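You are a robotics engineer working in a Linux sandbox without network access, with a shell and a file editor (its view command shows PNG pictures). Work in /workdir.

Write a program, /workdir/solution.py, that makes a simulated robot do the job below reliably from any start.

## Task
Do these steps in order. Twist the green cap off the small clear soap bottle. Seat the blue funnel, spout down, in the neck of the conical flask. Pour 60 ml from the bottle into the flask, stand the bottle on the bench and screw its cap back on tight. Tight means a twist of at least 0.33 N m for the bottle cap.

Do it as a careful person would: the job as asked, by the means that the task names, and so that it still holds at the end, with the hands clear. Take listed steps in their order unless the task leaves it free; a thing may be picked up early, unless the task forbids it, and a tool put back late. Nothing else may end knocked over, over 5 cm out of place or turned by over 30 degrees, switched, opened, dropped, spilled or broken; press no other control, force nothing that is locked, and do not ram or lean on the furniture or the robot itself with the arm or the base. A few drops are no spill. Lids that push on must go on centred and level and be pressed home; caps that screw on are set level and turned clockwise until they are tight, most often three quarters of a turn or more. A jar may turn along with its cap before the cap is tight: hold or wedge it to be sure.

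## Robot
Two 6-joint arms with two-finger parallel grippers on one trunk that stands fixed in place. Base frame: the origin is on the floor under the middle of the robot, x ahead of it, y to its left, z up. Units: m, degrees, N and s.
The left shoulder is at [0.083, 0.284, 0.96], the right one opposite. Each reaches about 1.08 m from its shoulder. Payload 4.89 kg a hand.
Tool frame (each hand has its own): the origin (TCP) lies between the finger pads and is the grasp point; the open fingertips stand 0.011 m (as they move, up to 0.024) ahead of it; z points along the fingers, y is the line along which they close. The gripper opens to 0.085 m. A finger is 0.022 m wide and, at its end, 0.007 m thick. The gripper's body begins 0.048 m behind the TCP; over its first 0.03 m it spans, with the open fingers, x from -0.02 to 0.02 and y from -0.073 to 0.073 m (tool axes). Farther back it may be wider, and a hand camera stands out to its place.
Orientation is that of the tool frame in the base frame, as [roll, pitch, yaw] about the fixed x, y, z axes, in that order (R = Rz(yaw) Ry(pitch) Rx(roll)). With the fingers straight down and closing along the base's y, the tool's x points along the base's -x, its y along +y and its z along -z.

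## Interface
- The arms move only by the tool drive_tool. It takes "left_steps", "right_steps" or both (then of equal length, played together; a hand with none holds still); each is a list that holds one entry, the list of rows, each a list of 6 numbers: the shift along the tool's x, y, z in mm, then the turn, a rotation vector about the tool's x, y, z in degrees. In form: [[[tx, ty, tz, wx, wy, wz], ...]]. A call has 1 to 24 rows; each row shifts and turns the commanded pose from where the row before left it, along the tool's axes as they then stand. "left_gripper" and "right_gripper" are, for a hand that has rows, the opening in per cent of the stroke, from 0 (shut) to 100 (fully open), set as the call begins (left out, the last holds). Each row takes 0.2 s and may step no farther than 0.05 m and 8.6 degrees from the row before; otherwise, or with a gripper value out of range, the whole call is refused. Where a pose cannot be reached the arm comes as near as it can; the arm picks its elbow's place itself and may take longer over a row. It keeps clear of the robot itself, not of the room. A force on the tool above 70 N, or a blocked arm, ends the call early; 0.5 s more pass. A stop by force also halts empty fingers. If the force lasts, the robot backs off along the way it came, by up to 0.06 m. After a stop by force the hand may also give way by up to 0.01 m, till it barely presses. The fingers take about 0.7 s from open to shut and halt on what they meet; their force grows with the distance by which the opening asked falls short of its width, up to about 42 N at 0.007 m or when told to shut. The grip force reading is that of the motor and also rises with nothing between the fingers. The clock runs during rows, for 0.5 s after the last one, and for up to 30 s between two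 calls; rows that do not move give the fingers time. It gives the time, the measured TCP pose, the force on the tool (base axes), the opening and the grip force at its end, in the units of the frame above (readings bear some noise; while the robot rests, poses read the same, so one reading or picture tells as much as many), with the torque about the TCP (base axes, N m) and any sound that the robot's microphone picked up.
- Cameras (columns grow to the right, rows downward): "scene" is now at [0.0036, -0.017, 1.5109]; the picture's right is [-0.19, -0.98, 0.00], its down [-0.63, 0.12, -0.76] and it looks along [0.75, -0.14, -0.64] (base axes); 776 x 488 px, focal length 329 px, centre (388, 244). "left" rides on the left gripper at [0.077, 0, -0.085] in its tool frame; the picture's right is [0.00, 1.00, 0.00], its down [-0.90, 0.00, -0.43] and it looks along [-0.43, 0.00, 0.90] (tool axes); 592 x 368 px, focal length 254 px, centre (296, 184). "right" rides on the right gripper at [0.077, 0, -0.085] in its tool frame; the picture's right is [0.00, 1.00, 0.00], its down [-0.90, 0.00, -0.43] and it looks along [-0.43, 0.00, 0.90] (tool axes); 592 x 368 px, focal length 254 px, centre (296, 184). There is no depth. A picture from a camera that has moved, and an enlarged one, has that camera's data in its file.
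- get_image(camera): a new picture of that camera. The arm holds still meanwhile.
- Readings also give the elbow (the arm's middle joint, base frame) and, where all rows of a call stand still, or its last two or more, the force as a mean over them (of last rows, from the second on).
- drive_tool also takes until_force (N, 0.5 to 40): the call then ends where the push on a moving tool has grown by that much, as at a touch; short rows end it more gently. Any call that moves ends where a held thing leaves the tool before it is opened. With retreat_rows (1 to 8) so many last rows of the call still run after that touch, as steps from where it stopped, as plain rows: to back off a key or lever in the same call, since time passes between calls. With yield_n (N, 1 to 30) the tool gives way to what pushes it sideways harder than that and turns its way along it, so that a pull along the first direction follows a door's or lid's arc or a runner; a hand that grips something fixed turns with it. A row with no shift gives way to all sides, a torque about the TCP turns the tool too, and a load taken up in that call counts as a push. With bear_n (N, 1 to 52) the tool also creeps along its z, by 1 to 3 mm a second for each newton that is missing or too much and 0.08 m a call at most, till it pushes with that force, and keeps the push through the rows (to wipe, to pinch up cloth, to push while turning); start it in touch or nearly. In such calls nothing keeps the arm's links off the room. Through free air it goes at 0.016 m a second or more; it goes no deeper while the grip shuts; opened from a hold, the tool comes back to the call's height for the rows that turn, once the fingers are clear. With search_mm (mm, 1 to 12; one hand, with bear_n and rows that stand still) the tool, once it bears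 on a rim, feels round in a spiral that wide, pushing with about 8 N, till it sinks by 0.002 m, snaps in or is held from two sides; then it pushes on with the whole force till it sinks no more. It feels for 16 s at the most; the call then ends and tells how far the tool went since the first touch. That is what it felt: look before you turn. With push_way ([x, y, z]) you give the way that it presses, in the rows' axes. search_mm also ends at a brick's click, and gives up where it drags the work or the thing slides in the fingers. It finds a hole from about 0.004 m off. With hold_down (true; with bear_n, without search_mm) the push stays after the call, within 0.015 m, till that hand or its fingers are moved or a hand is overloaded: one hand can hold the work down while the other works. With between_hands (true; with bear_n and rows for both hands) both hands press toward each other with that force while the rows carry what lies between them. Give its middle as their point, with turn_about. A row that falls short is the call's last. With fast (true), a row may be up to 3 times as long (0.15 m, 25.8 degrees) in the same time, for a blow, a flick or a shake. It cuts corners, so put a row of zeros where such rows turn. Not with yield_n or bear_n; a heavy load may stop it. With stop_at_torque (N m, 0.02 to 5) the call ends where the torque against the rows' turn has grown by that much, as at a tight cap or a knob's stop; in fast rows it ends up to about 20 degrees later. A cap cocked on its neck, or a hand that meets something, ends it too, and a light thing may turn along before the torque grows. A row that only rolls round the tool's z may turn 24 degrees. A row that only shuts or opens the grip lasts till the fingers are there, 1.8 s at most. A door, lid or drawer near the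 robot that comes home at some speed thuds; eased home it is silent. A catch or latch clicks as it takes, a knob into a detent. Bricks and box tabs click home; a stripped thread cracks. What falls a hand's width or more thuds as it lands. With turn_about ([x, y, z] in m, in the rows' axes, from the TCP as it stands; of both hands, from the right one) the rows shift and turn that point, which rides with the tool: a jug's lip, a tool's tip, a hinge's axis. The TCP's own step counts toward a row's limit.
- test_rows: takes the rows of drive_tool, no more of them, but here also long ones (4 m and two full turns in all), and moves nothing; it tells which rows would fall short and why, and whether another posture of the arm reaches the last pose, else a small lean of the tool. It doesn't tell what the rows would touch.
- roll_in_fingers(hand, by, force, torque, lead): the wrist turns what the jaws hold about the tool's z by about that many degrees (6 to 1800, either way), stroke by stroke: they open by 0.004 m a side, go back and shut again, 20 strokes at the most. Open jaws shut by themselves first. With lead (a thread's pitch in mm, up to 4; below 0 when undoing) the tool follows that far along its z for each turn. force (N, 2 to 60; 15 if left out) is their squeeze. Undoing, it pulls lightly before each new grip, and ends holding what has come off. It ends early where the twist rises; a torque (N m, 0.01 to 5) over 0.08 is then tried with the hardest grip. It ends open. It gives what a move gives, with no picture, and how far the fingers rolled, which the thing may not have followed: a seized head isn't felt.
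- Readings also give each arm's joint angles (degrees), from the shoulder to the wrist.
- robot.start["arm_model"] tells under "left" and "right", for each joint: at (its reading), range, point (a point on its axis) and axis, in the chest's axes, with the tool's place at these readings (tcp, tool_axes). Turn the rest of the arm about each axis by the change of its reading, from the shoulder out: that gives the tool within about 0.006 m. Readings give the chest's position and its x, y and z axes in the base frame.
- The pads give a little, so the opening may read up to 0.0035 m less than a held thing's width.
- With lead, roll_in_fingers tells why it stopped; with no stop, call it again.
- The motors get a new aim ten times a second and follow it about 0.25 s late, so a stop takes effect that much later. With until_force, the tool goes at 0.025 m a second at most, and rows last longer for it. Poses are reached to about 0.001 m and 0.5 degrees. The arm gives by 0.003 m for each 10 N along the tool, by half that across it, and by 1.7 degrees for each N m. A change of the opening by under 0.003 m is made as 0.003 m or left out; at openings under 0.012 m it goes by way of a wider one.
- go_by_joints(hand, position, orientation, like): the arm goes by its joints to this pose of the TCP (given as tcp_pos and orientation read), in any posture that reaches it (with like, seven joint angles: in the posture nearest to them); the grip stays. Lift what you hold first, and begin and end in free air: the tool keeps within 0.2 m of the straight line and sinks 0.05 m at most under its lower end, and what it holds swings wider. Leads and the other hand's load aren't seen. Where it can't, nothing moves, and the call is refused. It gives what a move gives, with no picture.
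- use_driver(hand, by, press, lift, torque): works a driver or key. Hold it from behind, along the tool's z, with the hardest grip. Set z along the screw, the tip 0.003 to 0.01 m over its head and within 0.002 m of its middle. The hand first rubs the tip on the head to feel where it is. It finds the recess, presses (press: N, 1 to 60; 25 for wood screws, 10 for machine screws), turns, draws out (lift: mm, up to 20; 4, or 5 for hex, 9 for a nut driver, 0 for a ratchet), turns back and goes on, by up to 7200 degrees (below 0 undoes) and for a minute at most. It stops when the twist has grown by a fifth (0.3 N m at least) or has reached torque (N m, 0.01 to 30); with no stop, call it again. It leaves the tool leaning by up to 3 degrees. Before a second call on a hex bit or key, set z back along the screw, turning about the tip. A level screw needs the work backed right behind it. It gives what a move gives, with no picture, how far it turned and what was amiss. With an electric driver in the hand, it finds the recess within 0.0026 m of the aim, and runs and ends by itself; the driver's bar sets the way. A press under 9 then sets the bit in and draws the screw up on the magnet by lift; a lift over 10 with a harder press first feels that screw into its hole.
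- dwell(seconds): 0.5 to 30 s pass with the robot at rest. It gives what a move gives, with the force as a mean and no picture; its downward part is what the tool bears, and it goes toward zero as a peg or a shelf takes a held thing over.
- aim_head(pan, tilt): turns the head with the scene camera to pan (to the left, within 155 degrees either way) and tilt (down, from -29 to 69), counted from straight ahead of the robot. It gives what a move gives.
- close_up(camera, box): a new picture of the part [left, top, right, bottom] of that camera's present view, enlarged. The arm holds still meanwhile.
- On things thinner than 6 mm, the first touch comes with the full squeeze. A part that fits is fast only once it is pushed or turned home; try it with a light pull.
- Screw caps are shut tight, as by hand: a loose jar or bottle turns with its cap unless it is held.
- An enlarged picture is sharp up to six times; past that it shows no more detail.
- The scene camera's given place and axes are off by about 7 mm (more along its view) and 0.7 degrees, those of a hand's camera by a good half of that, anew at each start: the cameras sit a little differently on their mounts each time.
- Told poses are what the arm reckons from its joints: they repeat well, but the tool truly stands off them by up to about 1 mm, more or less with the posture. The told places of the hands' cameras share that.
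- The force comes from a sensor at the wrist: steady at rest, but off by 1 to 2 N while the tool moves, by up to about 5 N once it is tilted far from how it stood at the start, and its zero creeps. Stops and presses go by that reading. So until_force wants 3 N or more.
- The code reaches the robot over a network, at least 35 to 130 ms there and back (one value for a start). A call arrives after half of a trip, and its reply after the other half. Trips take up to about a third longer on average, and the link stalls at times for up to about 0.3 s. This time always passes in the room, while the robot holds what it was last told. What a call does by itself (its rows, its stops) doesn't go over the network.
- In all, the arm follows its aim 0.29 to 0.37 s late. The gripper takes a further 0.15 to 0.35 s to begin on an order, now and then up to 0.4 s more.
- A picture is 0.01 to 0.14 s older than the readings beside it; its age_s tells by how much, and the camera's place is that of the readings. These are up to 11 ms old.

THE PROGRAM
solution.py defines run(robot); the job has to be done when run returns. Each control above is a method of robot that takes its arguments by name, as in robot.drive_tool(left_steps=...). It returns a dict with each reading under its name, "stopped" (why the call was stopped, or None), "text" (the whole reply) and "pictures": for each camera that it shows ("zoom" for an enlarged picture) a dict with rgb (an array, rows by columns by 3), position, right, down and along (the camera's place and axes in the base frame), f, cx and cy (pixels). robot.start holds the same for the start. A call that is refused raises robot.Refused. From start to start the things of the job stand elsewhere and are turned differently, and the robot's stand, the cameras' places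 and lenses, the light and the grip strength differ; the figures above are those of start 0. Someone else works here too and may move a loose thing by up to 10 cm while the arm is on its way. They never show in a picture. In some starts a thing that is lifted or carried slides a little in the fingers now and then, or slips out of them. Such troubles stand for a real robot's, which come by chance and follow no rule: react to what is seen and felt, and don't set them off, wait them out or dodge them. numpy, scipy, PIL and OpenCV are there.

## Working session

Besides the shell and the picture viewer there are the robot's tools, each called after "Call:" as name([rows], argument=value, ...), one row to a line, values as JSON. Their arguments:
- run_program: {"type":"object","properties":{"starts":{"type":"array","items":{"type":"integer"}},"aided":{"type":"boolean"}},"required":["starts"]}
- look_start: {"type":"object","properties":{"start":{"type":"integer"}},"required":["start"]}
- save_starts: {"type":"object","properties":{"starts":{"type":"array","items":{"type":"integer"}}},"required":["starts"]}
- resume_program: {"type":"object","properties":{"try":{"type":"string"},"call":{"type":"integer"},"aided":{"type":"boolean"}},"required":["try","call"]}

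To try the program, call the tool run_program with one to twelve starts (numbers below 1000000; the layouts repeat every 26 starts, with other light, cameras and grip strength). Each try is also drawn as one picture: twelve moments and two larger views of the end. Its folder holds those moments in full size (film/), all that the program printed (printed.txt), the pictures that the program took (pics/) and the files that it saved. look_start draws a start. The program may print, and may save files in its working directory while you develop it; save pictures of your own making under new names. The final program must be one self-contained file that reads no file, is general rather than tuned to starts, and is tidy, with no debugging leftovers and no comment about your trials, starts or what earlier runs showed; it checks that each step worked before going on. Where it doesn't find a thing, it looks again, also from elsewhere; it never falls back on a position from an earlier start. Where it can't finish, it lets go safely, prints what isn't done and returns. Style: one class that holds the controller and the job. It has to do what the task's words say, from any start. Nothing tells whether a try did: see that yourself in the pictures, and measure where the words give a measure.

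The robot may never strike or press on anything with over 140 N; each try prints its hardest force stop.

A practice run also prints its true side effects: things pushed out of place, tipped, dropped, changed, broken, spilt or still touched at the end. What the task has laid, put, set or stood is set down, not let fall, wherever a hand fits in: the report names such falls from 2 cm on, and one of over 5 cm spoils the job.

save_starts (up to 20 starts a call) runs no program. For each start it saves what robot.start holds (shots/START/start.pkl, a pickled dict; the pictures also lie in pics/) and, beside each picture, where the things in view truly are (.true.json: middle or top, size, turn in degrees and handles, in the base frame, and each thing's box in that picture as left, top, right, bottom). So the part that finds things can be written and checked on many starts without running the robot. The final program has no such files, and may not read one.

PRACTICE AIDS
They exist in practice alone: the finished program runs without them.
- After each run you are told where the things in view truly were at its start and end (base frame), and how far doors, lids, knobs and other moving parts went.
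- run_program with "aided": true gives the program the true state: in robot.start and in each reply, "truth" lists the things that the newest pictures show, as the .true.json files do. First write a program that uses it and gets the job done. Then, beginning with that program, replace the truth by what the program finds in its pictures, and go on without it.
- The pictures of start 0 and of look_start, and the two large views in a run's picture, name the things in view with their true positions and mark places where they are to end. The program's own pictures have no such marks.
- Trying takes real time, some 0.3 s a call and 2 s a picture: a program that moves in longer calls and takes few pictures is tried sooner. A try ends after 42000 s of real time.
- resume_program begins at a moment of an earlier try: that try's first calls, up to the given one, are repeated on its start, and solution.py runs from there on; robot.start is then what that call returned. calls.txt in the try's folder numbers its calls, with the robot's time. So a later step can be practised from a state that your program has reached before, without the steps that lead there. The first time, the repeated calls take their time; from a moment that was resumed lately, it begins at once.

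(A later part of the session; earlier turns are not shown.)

Call:
run_program(starts=[0], aided=true)

```text
start 0: the program ran to its end; ended at 18 s after 11 calls; force stops 0; side effects: none; picture: runs/003_start0/film.png
truly, at the start (base frame, m): soap bottle middle [0.81, 0.132, 0.869], turned -144.0 degrees; funnel middle [0.818, -0.089, 0.862], turned 64.0 degrees; conical flask middle [1.003, 0.271, 0.867], turned 77.0 degrees
truly, at the end (base frame, m): soap bottle middle [0.81, 0.132, 0.869], turned -144.0 degrees; funnel middle [0.818, -0.089, 0.862], turned 64.0 degrees; conical flask middle [1.003, 0.271, 0.867], turned 77.0 degrees
_wrist_torque: [-0.08, -0.04, -0.01]
right_width: 0.0853
right_finger_force: 0.1
right_joint angles: [-24.4, -16.0, 0.0, 95.3, 79.2, 90.0, -24.5]
right_elbow: [-0.0441, -0.3648, 1.368]
chest position: [-0.0002, -0.0, 0.96]
chest axes: [[1.0, 0.0, 0.0], [0.0, 1.0, 0.0], [0.0, 0.0, 1.0]]
head pan, tilt: [5.0, 36.1] []
5.059645652770996 taken
5.755487680435181 7.68 times; it has an f, cx and cy of its own {'position': array([0.0078, 0.0082, 1.5175]), 'right': array([ 0.0867, -0.9962,  0.    ]), 'down': array([-0.5864, -0.051 , -0.8084]), 'along': array([ 0.8054,  0.0701, -0.5886]), 'f': 2525.4, 'cx': 522.5, 'cy': 132.6, 'age_s': 0.024, 'rgb': (488, 776, 3)}
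6.413836717605591 7.68 times; it has an f, cx and cy of its own {'position': array([0.0078, 0.0082, 1.5175]), 'right': array([ 0.0867, -0.9962,  0.    ]), 'down': array([-0.5864, -0.051 , -0.8084]), 'along': array([ 0.8054,  0.0701, -0.5886]), 'f': 2525.4, 'cx': -15.4, 'cy': 101.9, 'age_s': 0.037, 'rgb': (488, 776, 3)}
7.118077278137207 8.92 times; it has an f, cx and cy of its own {'position': array([0.0078, 0.0082, 1.5175]), 'right': array([ 0.0867, -0.9962,  0.    ]), 'down': array([-0.5864, -0.051 , -0.8084]), 'along': array([ 0.8054,  0.0701, -0.5886]), 'f': 2931.7, 'cx': 820.6, 'cy': 422.4, 'age_s': 0.04, 'rgb': (488, 776, 3)}
[-0.4, -0.5, -0.1] [0.0, 0.4, -0.1] [0.05, -0.08, -0.01] [-0.06, -0.01, -0.01]
[-0.3, -0.7, -0.5] [-0.3, 0.6, 0.0] [0.1, -0.07, -0.01] [-0.1, -0.06, -0.01]
[-0.7, -0.5, 0.0] [-0.1, 0.8, -0.1] [0.06, -0.12, 0.0] [-0.12, -0.02, -0.01]
[-0.3, -0.7, -0.3] [-0.3, 0.3, -0.2] [0.09, -0.06, -0.01] [-0.06, -0.04, -0.01]
[-0.4, -0.5, -0.4] [0.0, 0.5, -0.2] [0.06, -0.08, -0.01] [-0.07, -0.01, 0.0]
clock: 17.7
left_tcp_pos: [0.4507, 0.5005, 1.2]
left_orientation: [-179.8, 0.3, 179.9]
left_force: [-0.4, -0.5, -0.4]
left_mean force: [-0.44, -0.56, -0.19]
left_wrist_torque: [0.06, -0.08, -0.01]
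left_width: 0.0853
left_finger_force: 0.1
left_joint angles: [-31.5, -15.1, 0.0, 94.6, 79.6, 89.7, -31.6]
left_elbow: [-0.0309, 0.3559, 1.37]
right_tcp_pos: [0.45, -0.4499, 1.1997]
right_orientation: [-180.0, 0.0, -180.0]
right_force: [0.0, 0.5, -0.2]
right_mean force: [-0.13, 0.42, -0.16]
right_wrist_torque: [-0.07, -0.01, 0.0]
right_width: 0.0853
right_finger_force: 0.1
right_joint angles: [-24.4, -16.1, 0.0, 95.3, 79.2, 90.0, -24.5]
right_elbow: [-0.0441, -0.3648, 1.368]
chest position: [-0.0002, -0.0, 0.96]
chest axes: [[1.0, 0.0, 0.0], [0.0, 1.0, 0.0], [0.0, 0.0, 1.0]]
head pan, tilt: [5.0, 36.1]
```

```bash
cd /workdir; ls -R runs/003_start0 | head -50; head -c 3000 runs/003_start0/printed.txt; cat runs/003_start0/calls.txt
```

```text
runs/003_start0:
calls.txt
film
film.png
pics
printed.txt
solution.py

runs/003_start0/film:
00_0s.png
01_0s.png
02_4s.png
03_4s.png
04_4s.png
05_10s.png
06_10s.png
07_15s.png
08_15s.png
09_15s.png
10_18s.png
11_18s.png

runs/003_start0/pics:
000_left.json
000_left.png
000_right.json
000_right.png
000_scene.json
000_scene.png
003_scene.json
003_scene.png
004_zoom.json
004_zoom.png
005_zoom.json
005_zoom.png
006_zoom.json
006_zoom.png
/workdir/runs/003_start0 True ['Refused', 'start']
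[{'name': 'soap bottle', 'centre': [0.81, 0.132, 0.869], 'size': [0.062, 0.061, 0.138], 'yaw': -144.0, 'tilt': 0, 'foot_top_z': [0.8, 0.938]}, {'name': 'funnel', 'centre': [0.818, -0.089, 0.862], 'size': [0.135, 0.115, 0.125], 'yaw': 64.0, 'tilt': 0, 'foot_top_z': [0.8, 0.925]}, {'name': 'conical flask', 'centre': [1.003, 0.271, 0.867], 'size': [0.084, 0.084, 0.135], 'yaw': 77.0, 'tilt': 0, 'foot_top_z': [0.8, 0.935]}]
2.902397632598877 clock: 2.7
left_tcp_pos: [0.4507, 0.5008, 1.1999]
left_orientation: [-179.7, 0.3, 179.9]
left_force: [-0.8, -0.8, -0.2]
left_wrist_torque: [0.12, -0.12, 0.0]
left_width: 0.0853
left_finger_force: 0.1
left_joint angles: [-31.6, -15.1, 0.0, 94.6, 79.5, 89.6, -31.7]
left_elbow: [-0.0309, 0.3559, 1.37]
right_tcp_pos: [0.4496, -0.45, 1.1997]
right_orientation: [179.8, 0.0, -180.0]
right_force: [0.1, 0.2, 0.0]
right_wrist_torque: [-0.03, 0.01, -0.01]
right_width: 0.0853
right_finger_force: 0.0
right_joint angles: [-24.6, -16.1, 0.0, 95.3, 79.1, 89.8, -24.7]
right_elbow: [-0.0441, -0.3648, 1.368]
left joints allow a turn about the tool's z of: [140.0, -200.0]
right joints allow a turn about the tool's z of: [200.0, -150.0]
chest position: [-0.0002, -0.0, 0.96]
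chest axes: [[1.0, 0.0, 0.0], [0.0, 1.0, 0.0], [0.0, 0.0, 1.0]]
head pan, tilt: [-10.8, 40.2] ['stopped', 'text', 'clock', 'left_tcp_pos', 'left_orientation', 'left_force', 'left_wrist_torque', 'left_width', 'left_finger_force', 'left_joint angles', 'left_elbow', 'right_tcp_pos', 'right_orientation', 'right_force', 'right_wrist_torque', 'right_width', 'right_finger_force', 'right_joint angles', 'right_elbow', "left joints allow a turn about the tool's z of", "right joints allow a turn about the tool's z of", 'chest position', 'chest axes', 'head pan, tilt', 'truth', 'pictures'] []
4.22955060005188 clock: 4.0
left_tcp_pos: [0.4507, 0.5005, 1.2001]
left_orientation: [-179.8, 0.3, 179.9]
left_force: [-0.4, -0.8, -0.4]
left_wrist_torque: [0.12, -0.08, -0.01]
left_width: 0.0853
left_finger_force: 0.1
left_joint angles: [-31.5, -15.1, 0.0, 94.6, 79.6, 89.7, -31.6]
left_elbow: [-0.0309, 0.3559, 1.37]
right_tcp_pos: [0.45, -0.4499, 1.1997]
right_orientation: [-180.0, 0.0, -180.0]
right_force: [-0.2, 0.5, -0.3]
right_wrist_torque: [-0.08, -0.04, -0.01]
right_width: 0.0853
right_finger_force: 0.1
right_joint angles: [-24.4, -16.0, 0.0, 95.3, 79.2, 90.0, -24.5]
right_elbow: [-0.0441, -0.3648, 1.368]
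chest position: [-0.0002, -0.0, 0.96]
chest axes: [[1.0, 0.0, 0.0], [0.0, 1.0, 0.0], [0.0, 0.0, 1.0]]
head pan, tilt: [5.0, 36.1] []
5.059645652770996 taken
5.755487680435181 7.68 times; it has an f, cx and cy of its own {'position': array([0.0078, 0.0082, 1.5175]), 'right': array([ 0.0867, -0.9962,  0.    ]), 'down': array([-0.5864, -0.051 , -0.8084]), 'along': array([ 0.8054,  0.0701, -0.5886]), 'f': 2525.4, 'cx': 522.5, 'cy': 132.6, 'age_s': 0.024, 'rgb': (488, 776, 3)}
6.413836717605591 7.68 times; it has an f, cx and cy of it1 2.7 s drive_tool
2 4.0 s aim_head
3 4.1 s get_image
4 4.3 s close_up
5 4.4 s close_up
6 4.6 s close_up
7 7.2 s dwell
8 9.8 s dwell
9 12.5 s dwell
10 15.1 s dwell
11 17.7 s dwell
```

View /workdir/runs/003_start0/pics/004_zoom.png

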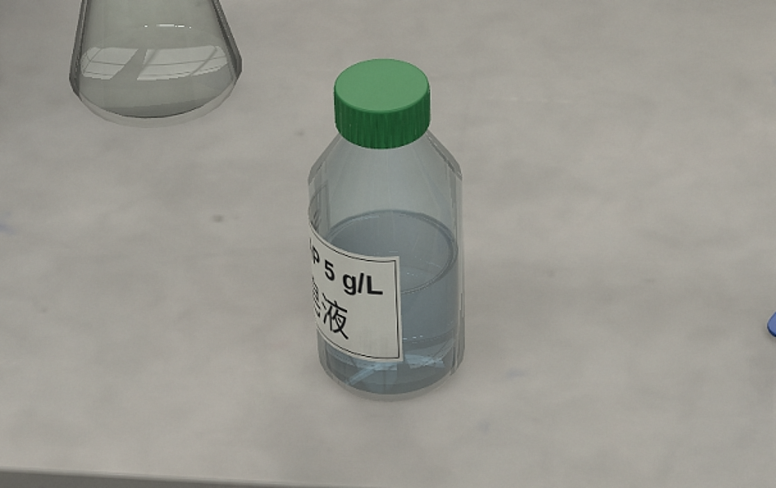

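View /workdir/runs/003_start0/pics/005_zoom.png

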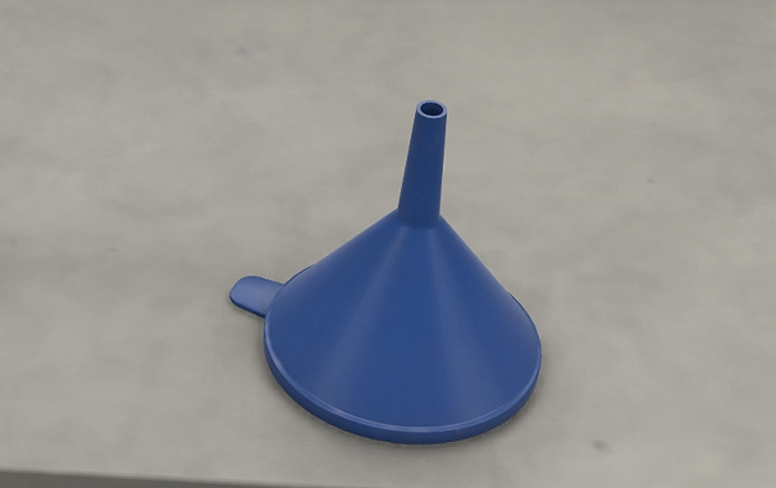

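View /workdir/runs/003_start0/pics/006_zoom.png

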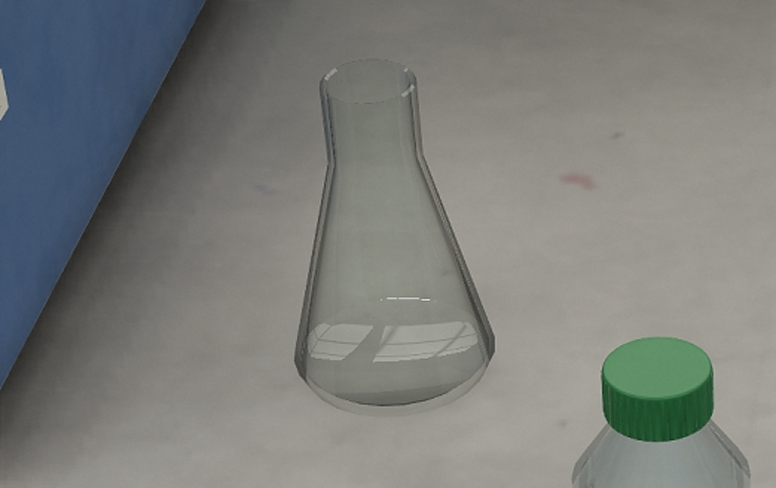

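View /workdir/runs/003_start0/film.png

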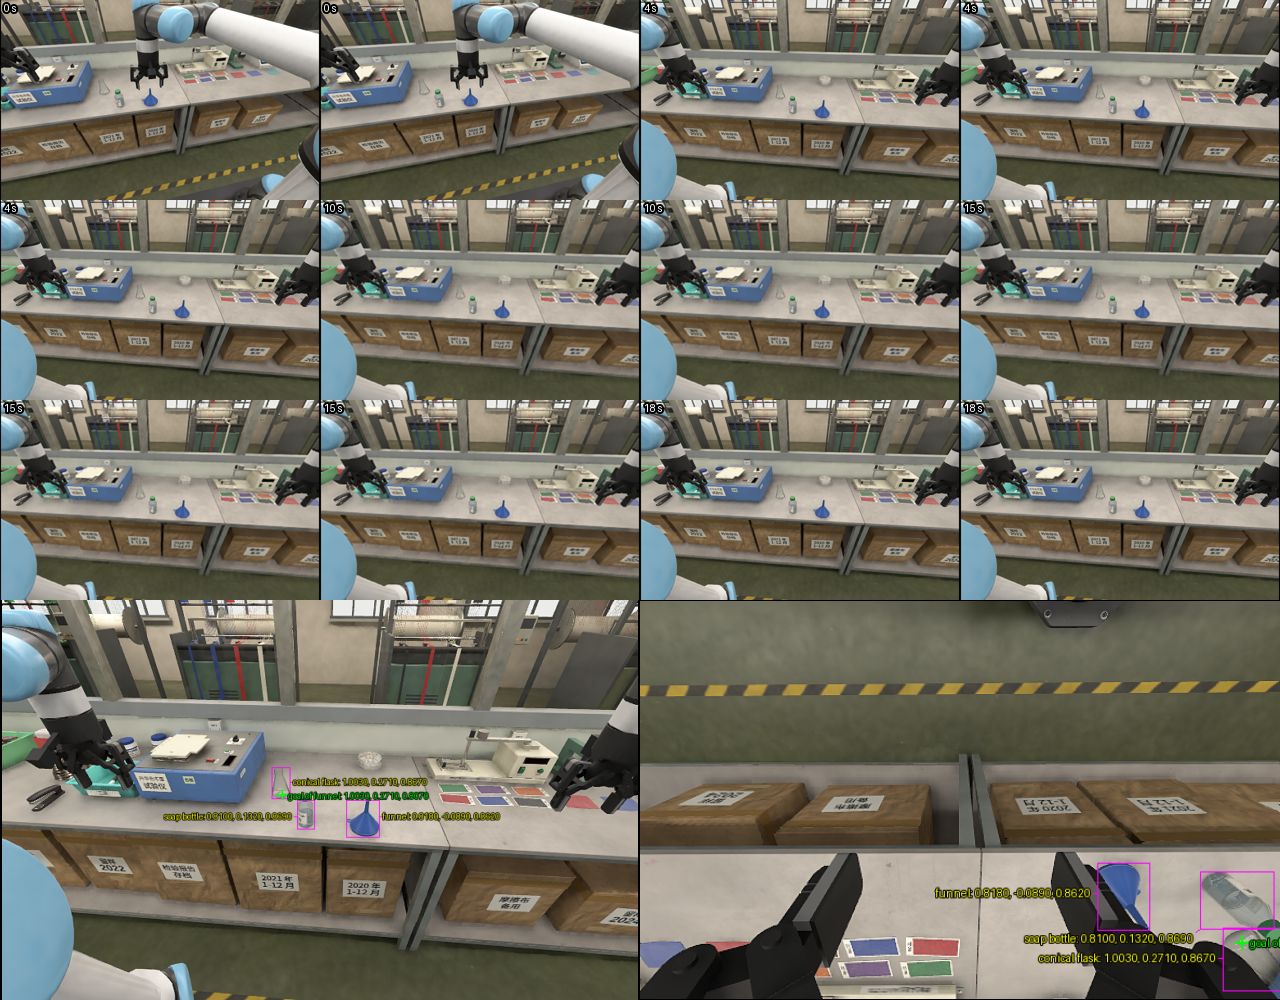

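```bash
cd /workdir; cat > lib.py <<'E'
import numpy as np
from scipy.spatial.transform import Rotation as Rot
UP = np.array([0., 0., 1.])
def rot(axis, deg):
    axis = np.asarray(axis, float)
    return Rot.from_rotvec(axis/np.linalg.norm(axis)*np.radians(deg)).as_matrix()
def aim(az, pitch, roll=0):
    """tool z at azimuth az, pitched down; roll 0: camera under"""
    R0 = np.array([[0, 0, 1.], [0, 1, 0], [-1, 0, 0]])
    return rot([0, 0, 1], az) @ rot([0, 1, 0], pitch) @ R0 @ rot([0, 0, 1], roll)
LIM = np.array([[-170.0, 170.0], [-95.0, 112.0], [2.0, 164.0], [-66.0, 273.0], [-170.0, 170.0], [-175.0, 175.0]])
def ik(hand, p, R, flip=1):
    s = 1 if hand == 'right' else -1
    base = np.array([0.06, -0.42*s, 0.96])
    z = R[:, 2]
    w = p - 0.2421*z - base
    d = np.hypot(w[0], w[1])
    phi = np.arctan2(w[1], w[0]) - s*np.arcsin(0.134/d)
    u = np.array([np.cos(phi), np.sin(phi), 0]); n = np.array([-u[1], u[0], 0])
    j6 = flip*np.arccos(np.clip(s*n@z, -1, 1))
    link = flip*np.cross(n, z); link = -link/np.linalg.norm(link)
    a = np.arctan2(link@u, link[2])
    w1 = np.array([w@u, w[2]]) - 0.1*np.array([np.sin(a), np.cos(a)])
    c = (w1@w1-0.425**2-0.392**2)/(2*0.425*0.392)
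    if c > 1: return None
    j4 = np.arccos(c)
    j2 = np.arctan2(w1[0], w1[1]) - np.arctan2(0.392*np.sin(j4), 0.425+0.392*np.cos(j4))
    j5 = (j2+j4-a+np.pi/2 + np.radians(76)) % (2*np.pi) - np.radians(76)
    j7 = s*np.arctan2(link@R[:, 1], -link@R[:, 0])
    return np.degrees([s*phi, j2, j4, j5, j6, j7])
def pose(r, h):
    return np.array(r[h+'_tcp_pos']), Rot.from_euler('xyz', r[h+'_orientation'], degrees=True).as_matrix()
def rows(p0, R0, p1, R1, n=None, step=0.045, turn=8):
    w = Rot.from_matrix(R0.T @ R1).as_rotvec()
    if n is None:
        n = int(max(1, np.ceil(np.linalg.norm(p1-p0)/step), np.ceil(np.degrees(np.linalg.norm(w))/turn)))
    out = []
    R = R0
    for i in range(n):
        out.append([float(v) for v in np.r_[R.T @ (p1-p0)/n*1000, np.degrees(w)/n]])
        R = R @ Rot.from_rotvec(w/n).as_matrix()
    return out
def proj(pic, P):
    d = np.asarray(P)-pic['position']
    z = d@pic['along']
    return np.stack([pic['cx']+pic['f']*(d@pic['right'])/z, pic['cy']+pic['f']*(d@pic['down'])/z], -1)
def box(pic, p, r):
    u, v = proj(pic, p)
    s = pic['f']*r/((np.array(p)-pic['position'])@pic['along'])
    H, W = pic['rgb'].shape[:2]
    return [int(max(0, u-s*1.6)), int(max(0, v-s)), int(min(W, u+s*1.6)), int(min(H, v+s))]
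class Dev:
    def __init__(s, robot):
        s.robot = robot; s.r = robot.start; s.n = 0
    def call(s, name, **k):
        r = getattr(s.robot, name)(**k); s.n += 1
        if 'left_tcp_pos' in r: s.r = r
        if r.get('stopped'): print(s.n, 'STOPPED', r['stopped'])
        return r
    def pose(s, h): return pose(s.r, h)
    def move(s, h, p, R=None, grip=None, step=0.045, turn=8, **k):
        p0, R0 = s.pose(h)
        rr = rows(p0, R0, np.array(p, float), R0 if R is None else R, step=step, turn=turn)
        for i in range(0, len(rr), 24):
            a = {h+'_steps': [rr[i:i+24]]}
            if grip is not None: a[h+'_gripper'] = grip
            r = s.call('drive_tool', **a, **k)
            if r['stopped']: break
        return r
    def grip(s, h, g, n=1):
        return s.call('drive_tool', **{h+'_steps': [[[0]*6]*n], h+'_gripper': g})
    def joints(s, h, p, R, flip):
        q = ik(h, np.array(p), R, flip)
        like = [float(v) for v in np.insert(q, 2, 0)]
        return s.call('go_by_joints', hand=h, position=[float(v) for v in p], orientation=[float(v) for v in Rot.from_matrix(R).as_euler('xyz', degrees=True)], like=like)
    def pic(s, c): return s.call('get_image', camera=c)['pictures'][c]
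    def zoom(s, c, pic, p, r): return s.call('close_up', camera=c, box=box(pic, p, r))['pictures']['zoom']
    def show(s, h, tag=''):
        r = s.r
        print(s.n, tag, 't', r['clock'], h, r[h+'_tcp_pos'], r[h+'_orientation'], 'F', r[h+'_force'], r.get(h+'_mean force', ''), 'T', r[h+'_wrist_torque'], 'w', r[h+'_width'], r[h+'_finger_force'], 'q', r[h+'_joint angles'])
    def extra(s, r):
        skip = ('clock', 'left_', 'right_', 'chest', 'head pan', 'left joints', 'right joints')
        print(s.n, '   >>', [l for l in r['text'].split('\n') if not l.startswith(skip)])
E
python3 -c "
from lib import *
import pickle
for s in [0,3,9]:
    d=pickle.load(open(f'shots/{s}/start.pkl','rb'))
    for h in ['left','right']:
        print(ik(h,*pose(d,h)).round(1), d[h+'_joint angles'])
print(ik('left',np.array([0.55,0.3,1.1]),aim(-15,5,180),-1))
print(ik('left',np.array([0.81,0.132,0.87]),aim(-20,5,180),-1))
"
cat > solution.py <<'E'
import sys; sys.path.insert(0, '/workdir')
from lib import *
def run(robot):
    d = Dev(robot)
    T = {t['name']: np.array(t['centre']) for t in robot.start['truth']}
    d.call('aim_head', pan=5, tilt=36)
    d.move('right', [0.45, -0.4, 1.2])
    r = d.joints('left', [0.55, 0.3, 1.15], aim(-15, 0, 180), -1); d.extra(r); d.show('left')
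    d.pic('scene')
    # side views with the camera level
    B, F, K = T['soap bottle'], T['funnel'], T['conical flask']
    R = aim(0, 25.5)
    def view(h, P, az, dist, z=0.87):
        R = aim(az, 25.5)
        c = np.array([P[0]-dist*np.cos(np.radians(az)), P[1]-dist*np.sin(np.radians(az)), z])
        return c - R@np.array([0.077, 0, -0.085]), R
    p, R = view('right', F, 20, 0.25, 0.88)
    d.move('right', p+[0, 0, 0.15], R); d.move('right', p, R); d.show('right')
    pic = d.pic('right'); d.zoom('right', pic, F, 0.075); d.zoom('right', pic, B, 0.08)
    d.pic('scene'); lp = d.pic('left'); d.zoom('left', lp, p-0.08*R[:, 2], 0.12)
    d.move('right', p+[0, 0, 0.15], R)
    p, R = view('right', B, 25, 0.25, 0.88)
    d.move('right', p+[0, 0, 0.15], R); d.move('right', p, R); d.show('right')
    pic = d.pic('right'); d.zoom('right', pic, B, 0.08)
    d.move('right', p+[0, 0, 0.15], R)
    d.move('right', [0.45, -0.4, 1.15], R)
    R = aim(-5, 0, 180)
    p = np.array([K[0]-0.18, K[1]+0.02, 0.865])
    d.move('left', p+[-0.1, 0, 0.15], R); d.move('left', p, R); d.show('left')
    pic = d.pic('left'); d.zoom('left', pic, K, 0.08)
    sp = d.pic('scene'); d.zoom('scene', sp, p-0.1*R[:, 2], 0.2)
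E
```

```text
[ -9.8 -14.1  82.4  68.4  89.7  -9.9] [-9.7, -14.1, 0.0, 82.4, 68.4, 89.7, -9.9]
[26.9  5.2 78.5 83.7 90.  26.9] [26.9, 5.2, 0.0, 78.5, 83.7, 90.0, 26.9]
[26.1 -8.4 80.1 71.7 90.  26.1] [26.1, -8.4, 0.0, 80.1, 71.7, 90.0, 26.1]
[10.5  1.3 80.4 81.7 90.  10.4] [10.6, 1.3, 0.0, 80.4, 81.7, 90.0, 10.4]
[-3.5 -2.2 80.8 78.6 90.  -3.5] [-3.5, -2.2, 0.0, 80.8, 78.5, 90.0, -3.5]
[33.  -1.7 82.3 80.7 90.1 33.1] [33.0, -1.7, 0.0, 82.2, 80.6, 90.0, 33.1]
[-17.95204637 -17.39343793 129.10361498  15.75793095 -57.18917054
  -3.23354212]
[  7.65122831  42.14931877  94.36041876  41.39193882 -77.69895614
  -1.09311413]
```

Call:
run_program(starts=[0], aided=true)

```text
start 0: the program ran to its end; ended at 32 s after 25 calls; force stops 0; side effects: none; picture: runs/004_start0/film.png
truly, at the start (base frame, m): soap bottle middle [0.81, 0.132, 0.869], turned -144.0 degrees; funnel middle [0.818, -0.089, 0.862], turned 64.0 degrees; conical flask middle [1.003, 0.271, 0.867], turned 77.0 degrees
truly, at the end (base frame, m): soap bottle middle [0.81, 0.132, 0.869], turned -144.0 degrees; funnel middle [0.843, -0.17, 0.862], turned 64.0 degrees; conical flask middle [1.003, 0.271, 0.867], turned 77.0 degrees; bottle cap middle [0.81, 0.132, 0.932], turned -144.0 degrees; heat press tester power switch middle [0.995, 0.56, 0.97], turned to -7.0 degrees (shut -7.0, open 7.0)
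truly, parts that move: heat press tester power switch turns from -7 (shut) to 7 (open) degrees: -7 at the start, -7 to -7 on the way, -7 at the end; heat press tester start button slides from 0 (shut) to 4 (open) mm: -0 at the start, -0 to -0 on the way, -0 at the end
3    >> []
3  t 8.3 left [0.5498, 0.2996, 1.1502] [11.7, -90.0, 153.1] F [-3.8, 2.6, 1.1]  T [-0.09, -0.07, -0.21] w 0.0853 0.1 q [-18.2, -20.9, 0.0, 126.7, 15.8, -56.6, 0.0]
6  t 13.4 right [0.686, -0.1376, 0.9132] [-179.3, 64.4, -159.1] F [-1.6, -2.6, 0.9]  T [0.19, 0.01, 0.24] w 0.0853 0.2 q [9.6, 38.4, 0.0, 120.3, 222.8, 80.5, -4.9]
15  t 21.6 right [0.6825, 0.0735, 0.9134] [179.8, 64.4, -154.9] F [-1.5, -2.6, 0.3]  T [0.19, -0.04, 0.25] w 0.0853 0.0 q [30.0, 46.3, 0.0, 100.0, 210.6, 94.2, 2.1]
21  t 31.1 left [0.8226, 0.2901, 0.8641] [-10.8, -89.9, -174.1] F [-4.1, 3.3, 1.3]  T [-0.13, -0.03, -0.41] w 0.0853 0.1 q [-2.7, 41.5, 0.0, 101.9, 53.5, -82.4, 0.0]
```

```bash
cd /workdir; ls runs/004_start0/pics | grep png | tr '\n' ' '; cat > mont.py <<'E'
import sys, cv2, numpy as np, glob, os
# usage: mont.py out cols width files...
out, cols, W = sys.argv[1], int(sys.argv[2]), int(sys.argv[3])
ims = []
for f in sys.argv[4:]:
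    im = cv2.imread(f)
    if im is None: continue
    im = cv2.resize(im, (W, int(W*0.629)), interpolation=cv2.INTER_AREA if im.shape[1] > W else cv2.INTER_CUBIC)
    parts = f.split('/')
    cv2.putText(im, (parts[1] if len(parts) > 2 else '')+' '+parts[-1][:-4], (4, 14), 0, 0.45, (0, 255, 255), 1)
    ims.append(im)
while len(ims) % cols: ims.append(np.zeros_like(ims[0]))
cv2.imwrite(out, np.vstack([np.hstack(ims[i:i+cols]) for i in range(0, len(ims), cols)]))
E
python3 mont.py tmp/m.png 3 590 $(ls runs/004_start0/pics/*.png | grep -v /000_)
```

```text
000_left.png 000_right.png 000_scene.png 005_scene.png 008_right.png 010_zoom.png 011_zoom.png 012_scene.png 013_left.png 014_zoom.png 019_right.png 020_zoom.png 026_left.png 027_zoom.png 028_scene.png 029_zoom.png 
```

View /workdir/tmp/m.png

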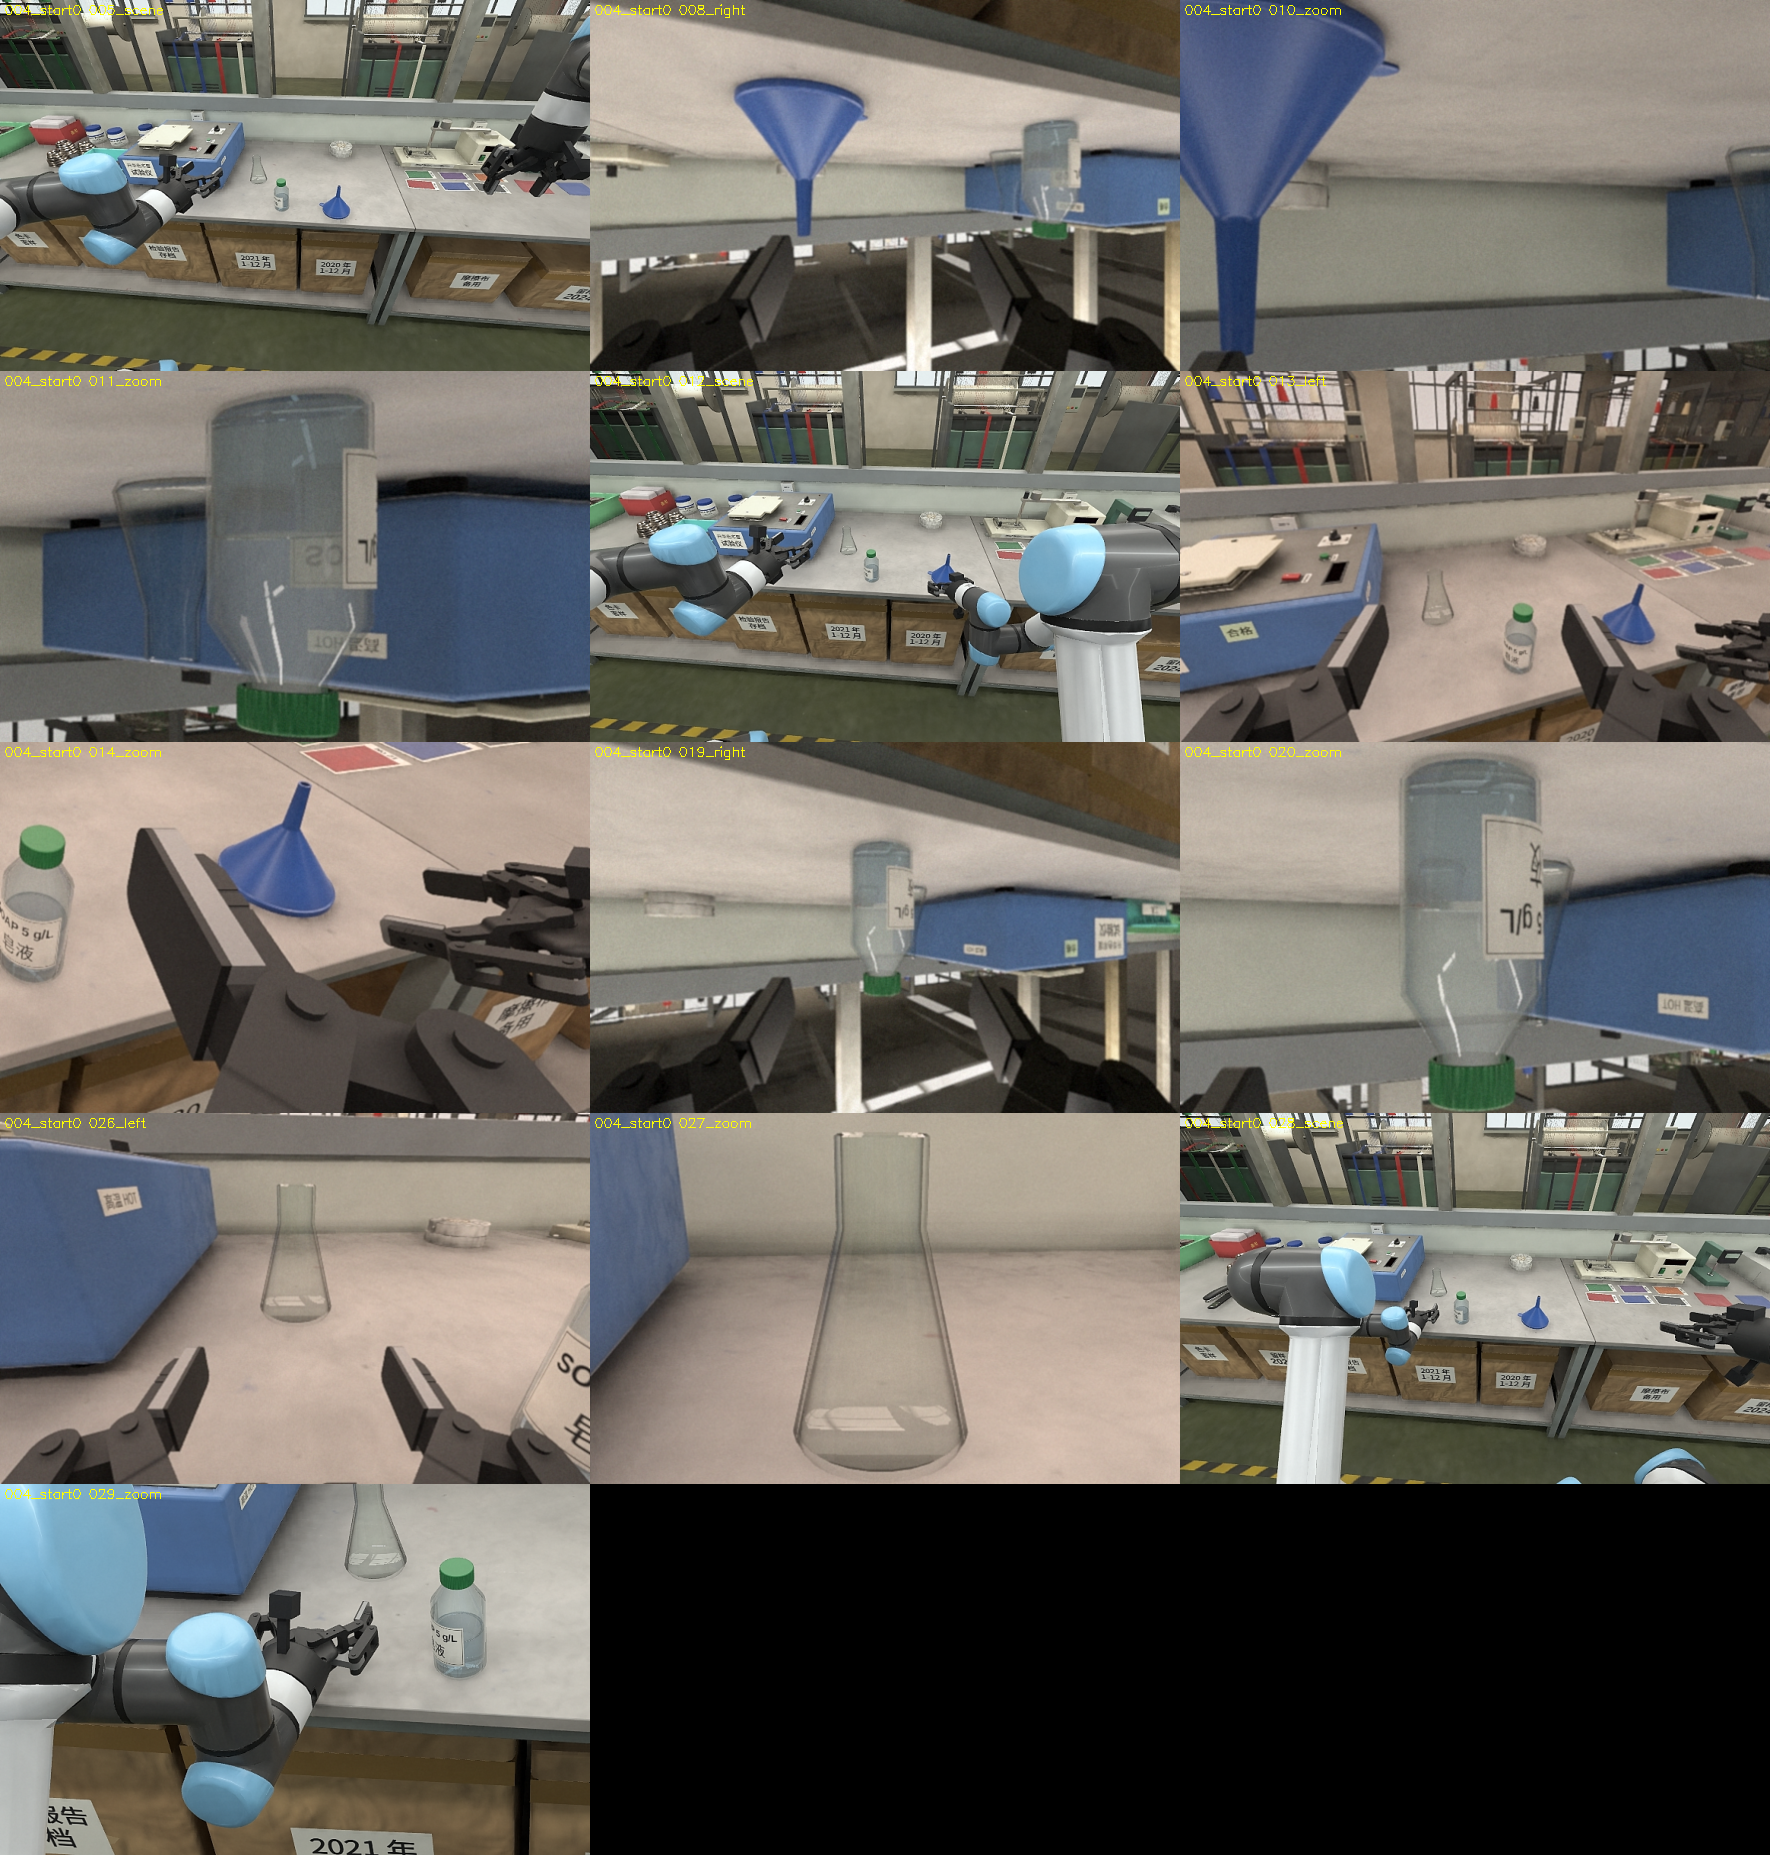

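```bash
cd /workdir; cat > viz.py <<'E'
import json, cv2, numpy as np
from lib import *
def load(f):
    f = f[:-4] if f.endswith('.png') else f
    p = json.load(open(f+'.json'))
    p = {k: (np.array(v) if isinstance(v, list) else v) for k, v in p.items()}
    p['rgb'] = cv2.imread(f+'.png')[:, :, ::-1].copy()
    return p
def rect(pic, xy, z0=0.795, z1=0.95, half=0.06, res=0.0002, grid=True):
    d = np.r_[np.array(xy)-pic['position'][:2], 0]; d /= np.linalg.norm(d)
    e = np.array([d[1], -d[0], 0])
    a = np.arange(-half, half, res); z = np.arange(z1, z0, -res)
    P = np.r_[xy, 0]+a[None, :, None]*e+z[:, None, None]*UP
    uv = (proj(pic, P)-0.5).astype(np.float32)
    im = cv2.remap(pic['rgb'][:, :, ::-1].copy(), uv[..., 0], uv[..., 1], cv2.INTER_CUBIC)
    if grid:
        o = im.copy()
        for x in range(-int(half*100), int(half*100)+1):
            c = int(round((x/100+half)/res)); cv2.line(o, (c, 0), (c, len(z)), (0, 255, 255), 1); cv2.putText(im, str(x*10), (c-8, 12), 0, 0.35, (0, 0, 255))
        for k in range(0, 30):
            r = int(round((z1-0.8-k/100)/res)); cv2.line(o, (0, r), (len(a), r), (0, 255, 255), 1); cv2.putText(im, str(k*10), (2, r-2), 0, 0.35, (0, 0, 255))
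        im = cv2.addWeighted(im, 0.75, o, 0.25, 0)
    return im
E
python3 -c "
from viz import *
d='runs/004_start0/pics/'
a=rect(load(d+'010_zoom'),[0.843,-0.17],half=0.065)
b=rect(load(d+'020_zoom'),[0.81,0.132],half=0.05)
c=rect(load(d+'027_zoom'),[1.003,0.271],half=0.05)
cv2.imwrite('tmp/m.png',np.hstack([a,b,c]))
"
```

```text
(no output)
```

View /workdir/tmp/m.png

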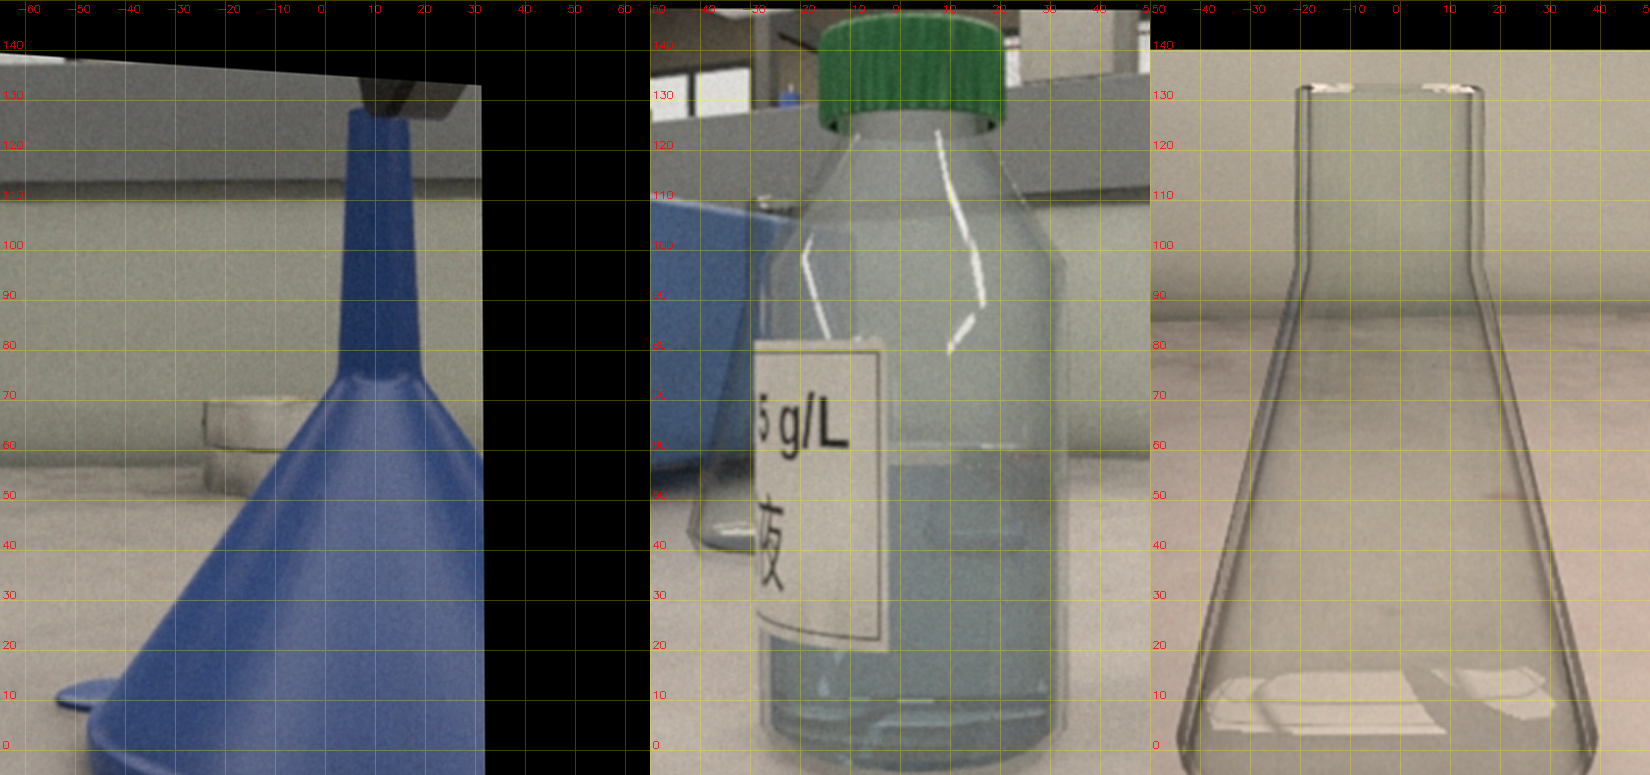

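```bash
cd /workdir; cat > top.py <<'E'
from viz import *
import pickle
def top(pic, res=0.004):
    x = np.arange(1.45, 0.5, -res); y = np.arange(0.8, -0.7, -res)
    P = np.stack(np.broadcast_arrays(x[:, None], y[None, :], 0.8), -1)
    uv = (proj(pic, P)-0.5).astype(np.float32)
    im = cv2.remap(pic['rgb'][:, :, ::-1].copy(), uv[..., 0], uv[..., 1], cv2.INTER_LINEAR)
    o = im.copy()
    for v in np.arange(0.6, 1.45, 0.1):
        r = int((1.45-v)/res); cv2.line(o, (0, r), (len(y), r), (0, 255, 255)); cv2.putText(im, '%.1f' % v, (0, r), 0, 0.3, (0, 0, 255))
    for v in np.arange(-0.6, 0.8, 0.2):
        c = int((0.8-v)/res); cv2.line(o, (c, 0), (c, len(x)), (0, 255, 255)); cv2.putText(im, '%.1f' % v, (c, 10), 0, 0.3, (0, 0, 255))
    return cv2.addWeighted(im, 0.75, o, 0.25, 0)
if __name__ == '__main__':
    ims = []
    for s in range(25):
        im = top(pickle.load(open(f'shots/{s}/start.pkl', 'rb'))['pictures']['scene'])
        cv2.putText(im, str(s), (180, 230), 0, 0.6, (255, 255, 255), 2); ims.append(im)
    cv2.imwrite('tmp/m.png', np.vstack([np.hstack(ims[i:i+5]) for i in range(0, 25, 5)]))
E
python3 top.py
```

```text
(no output)
```

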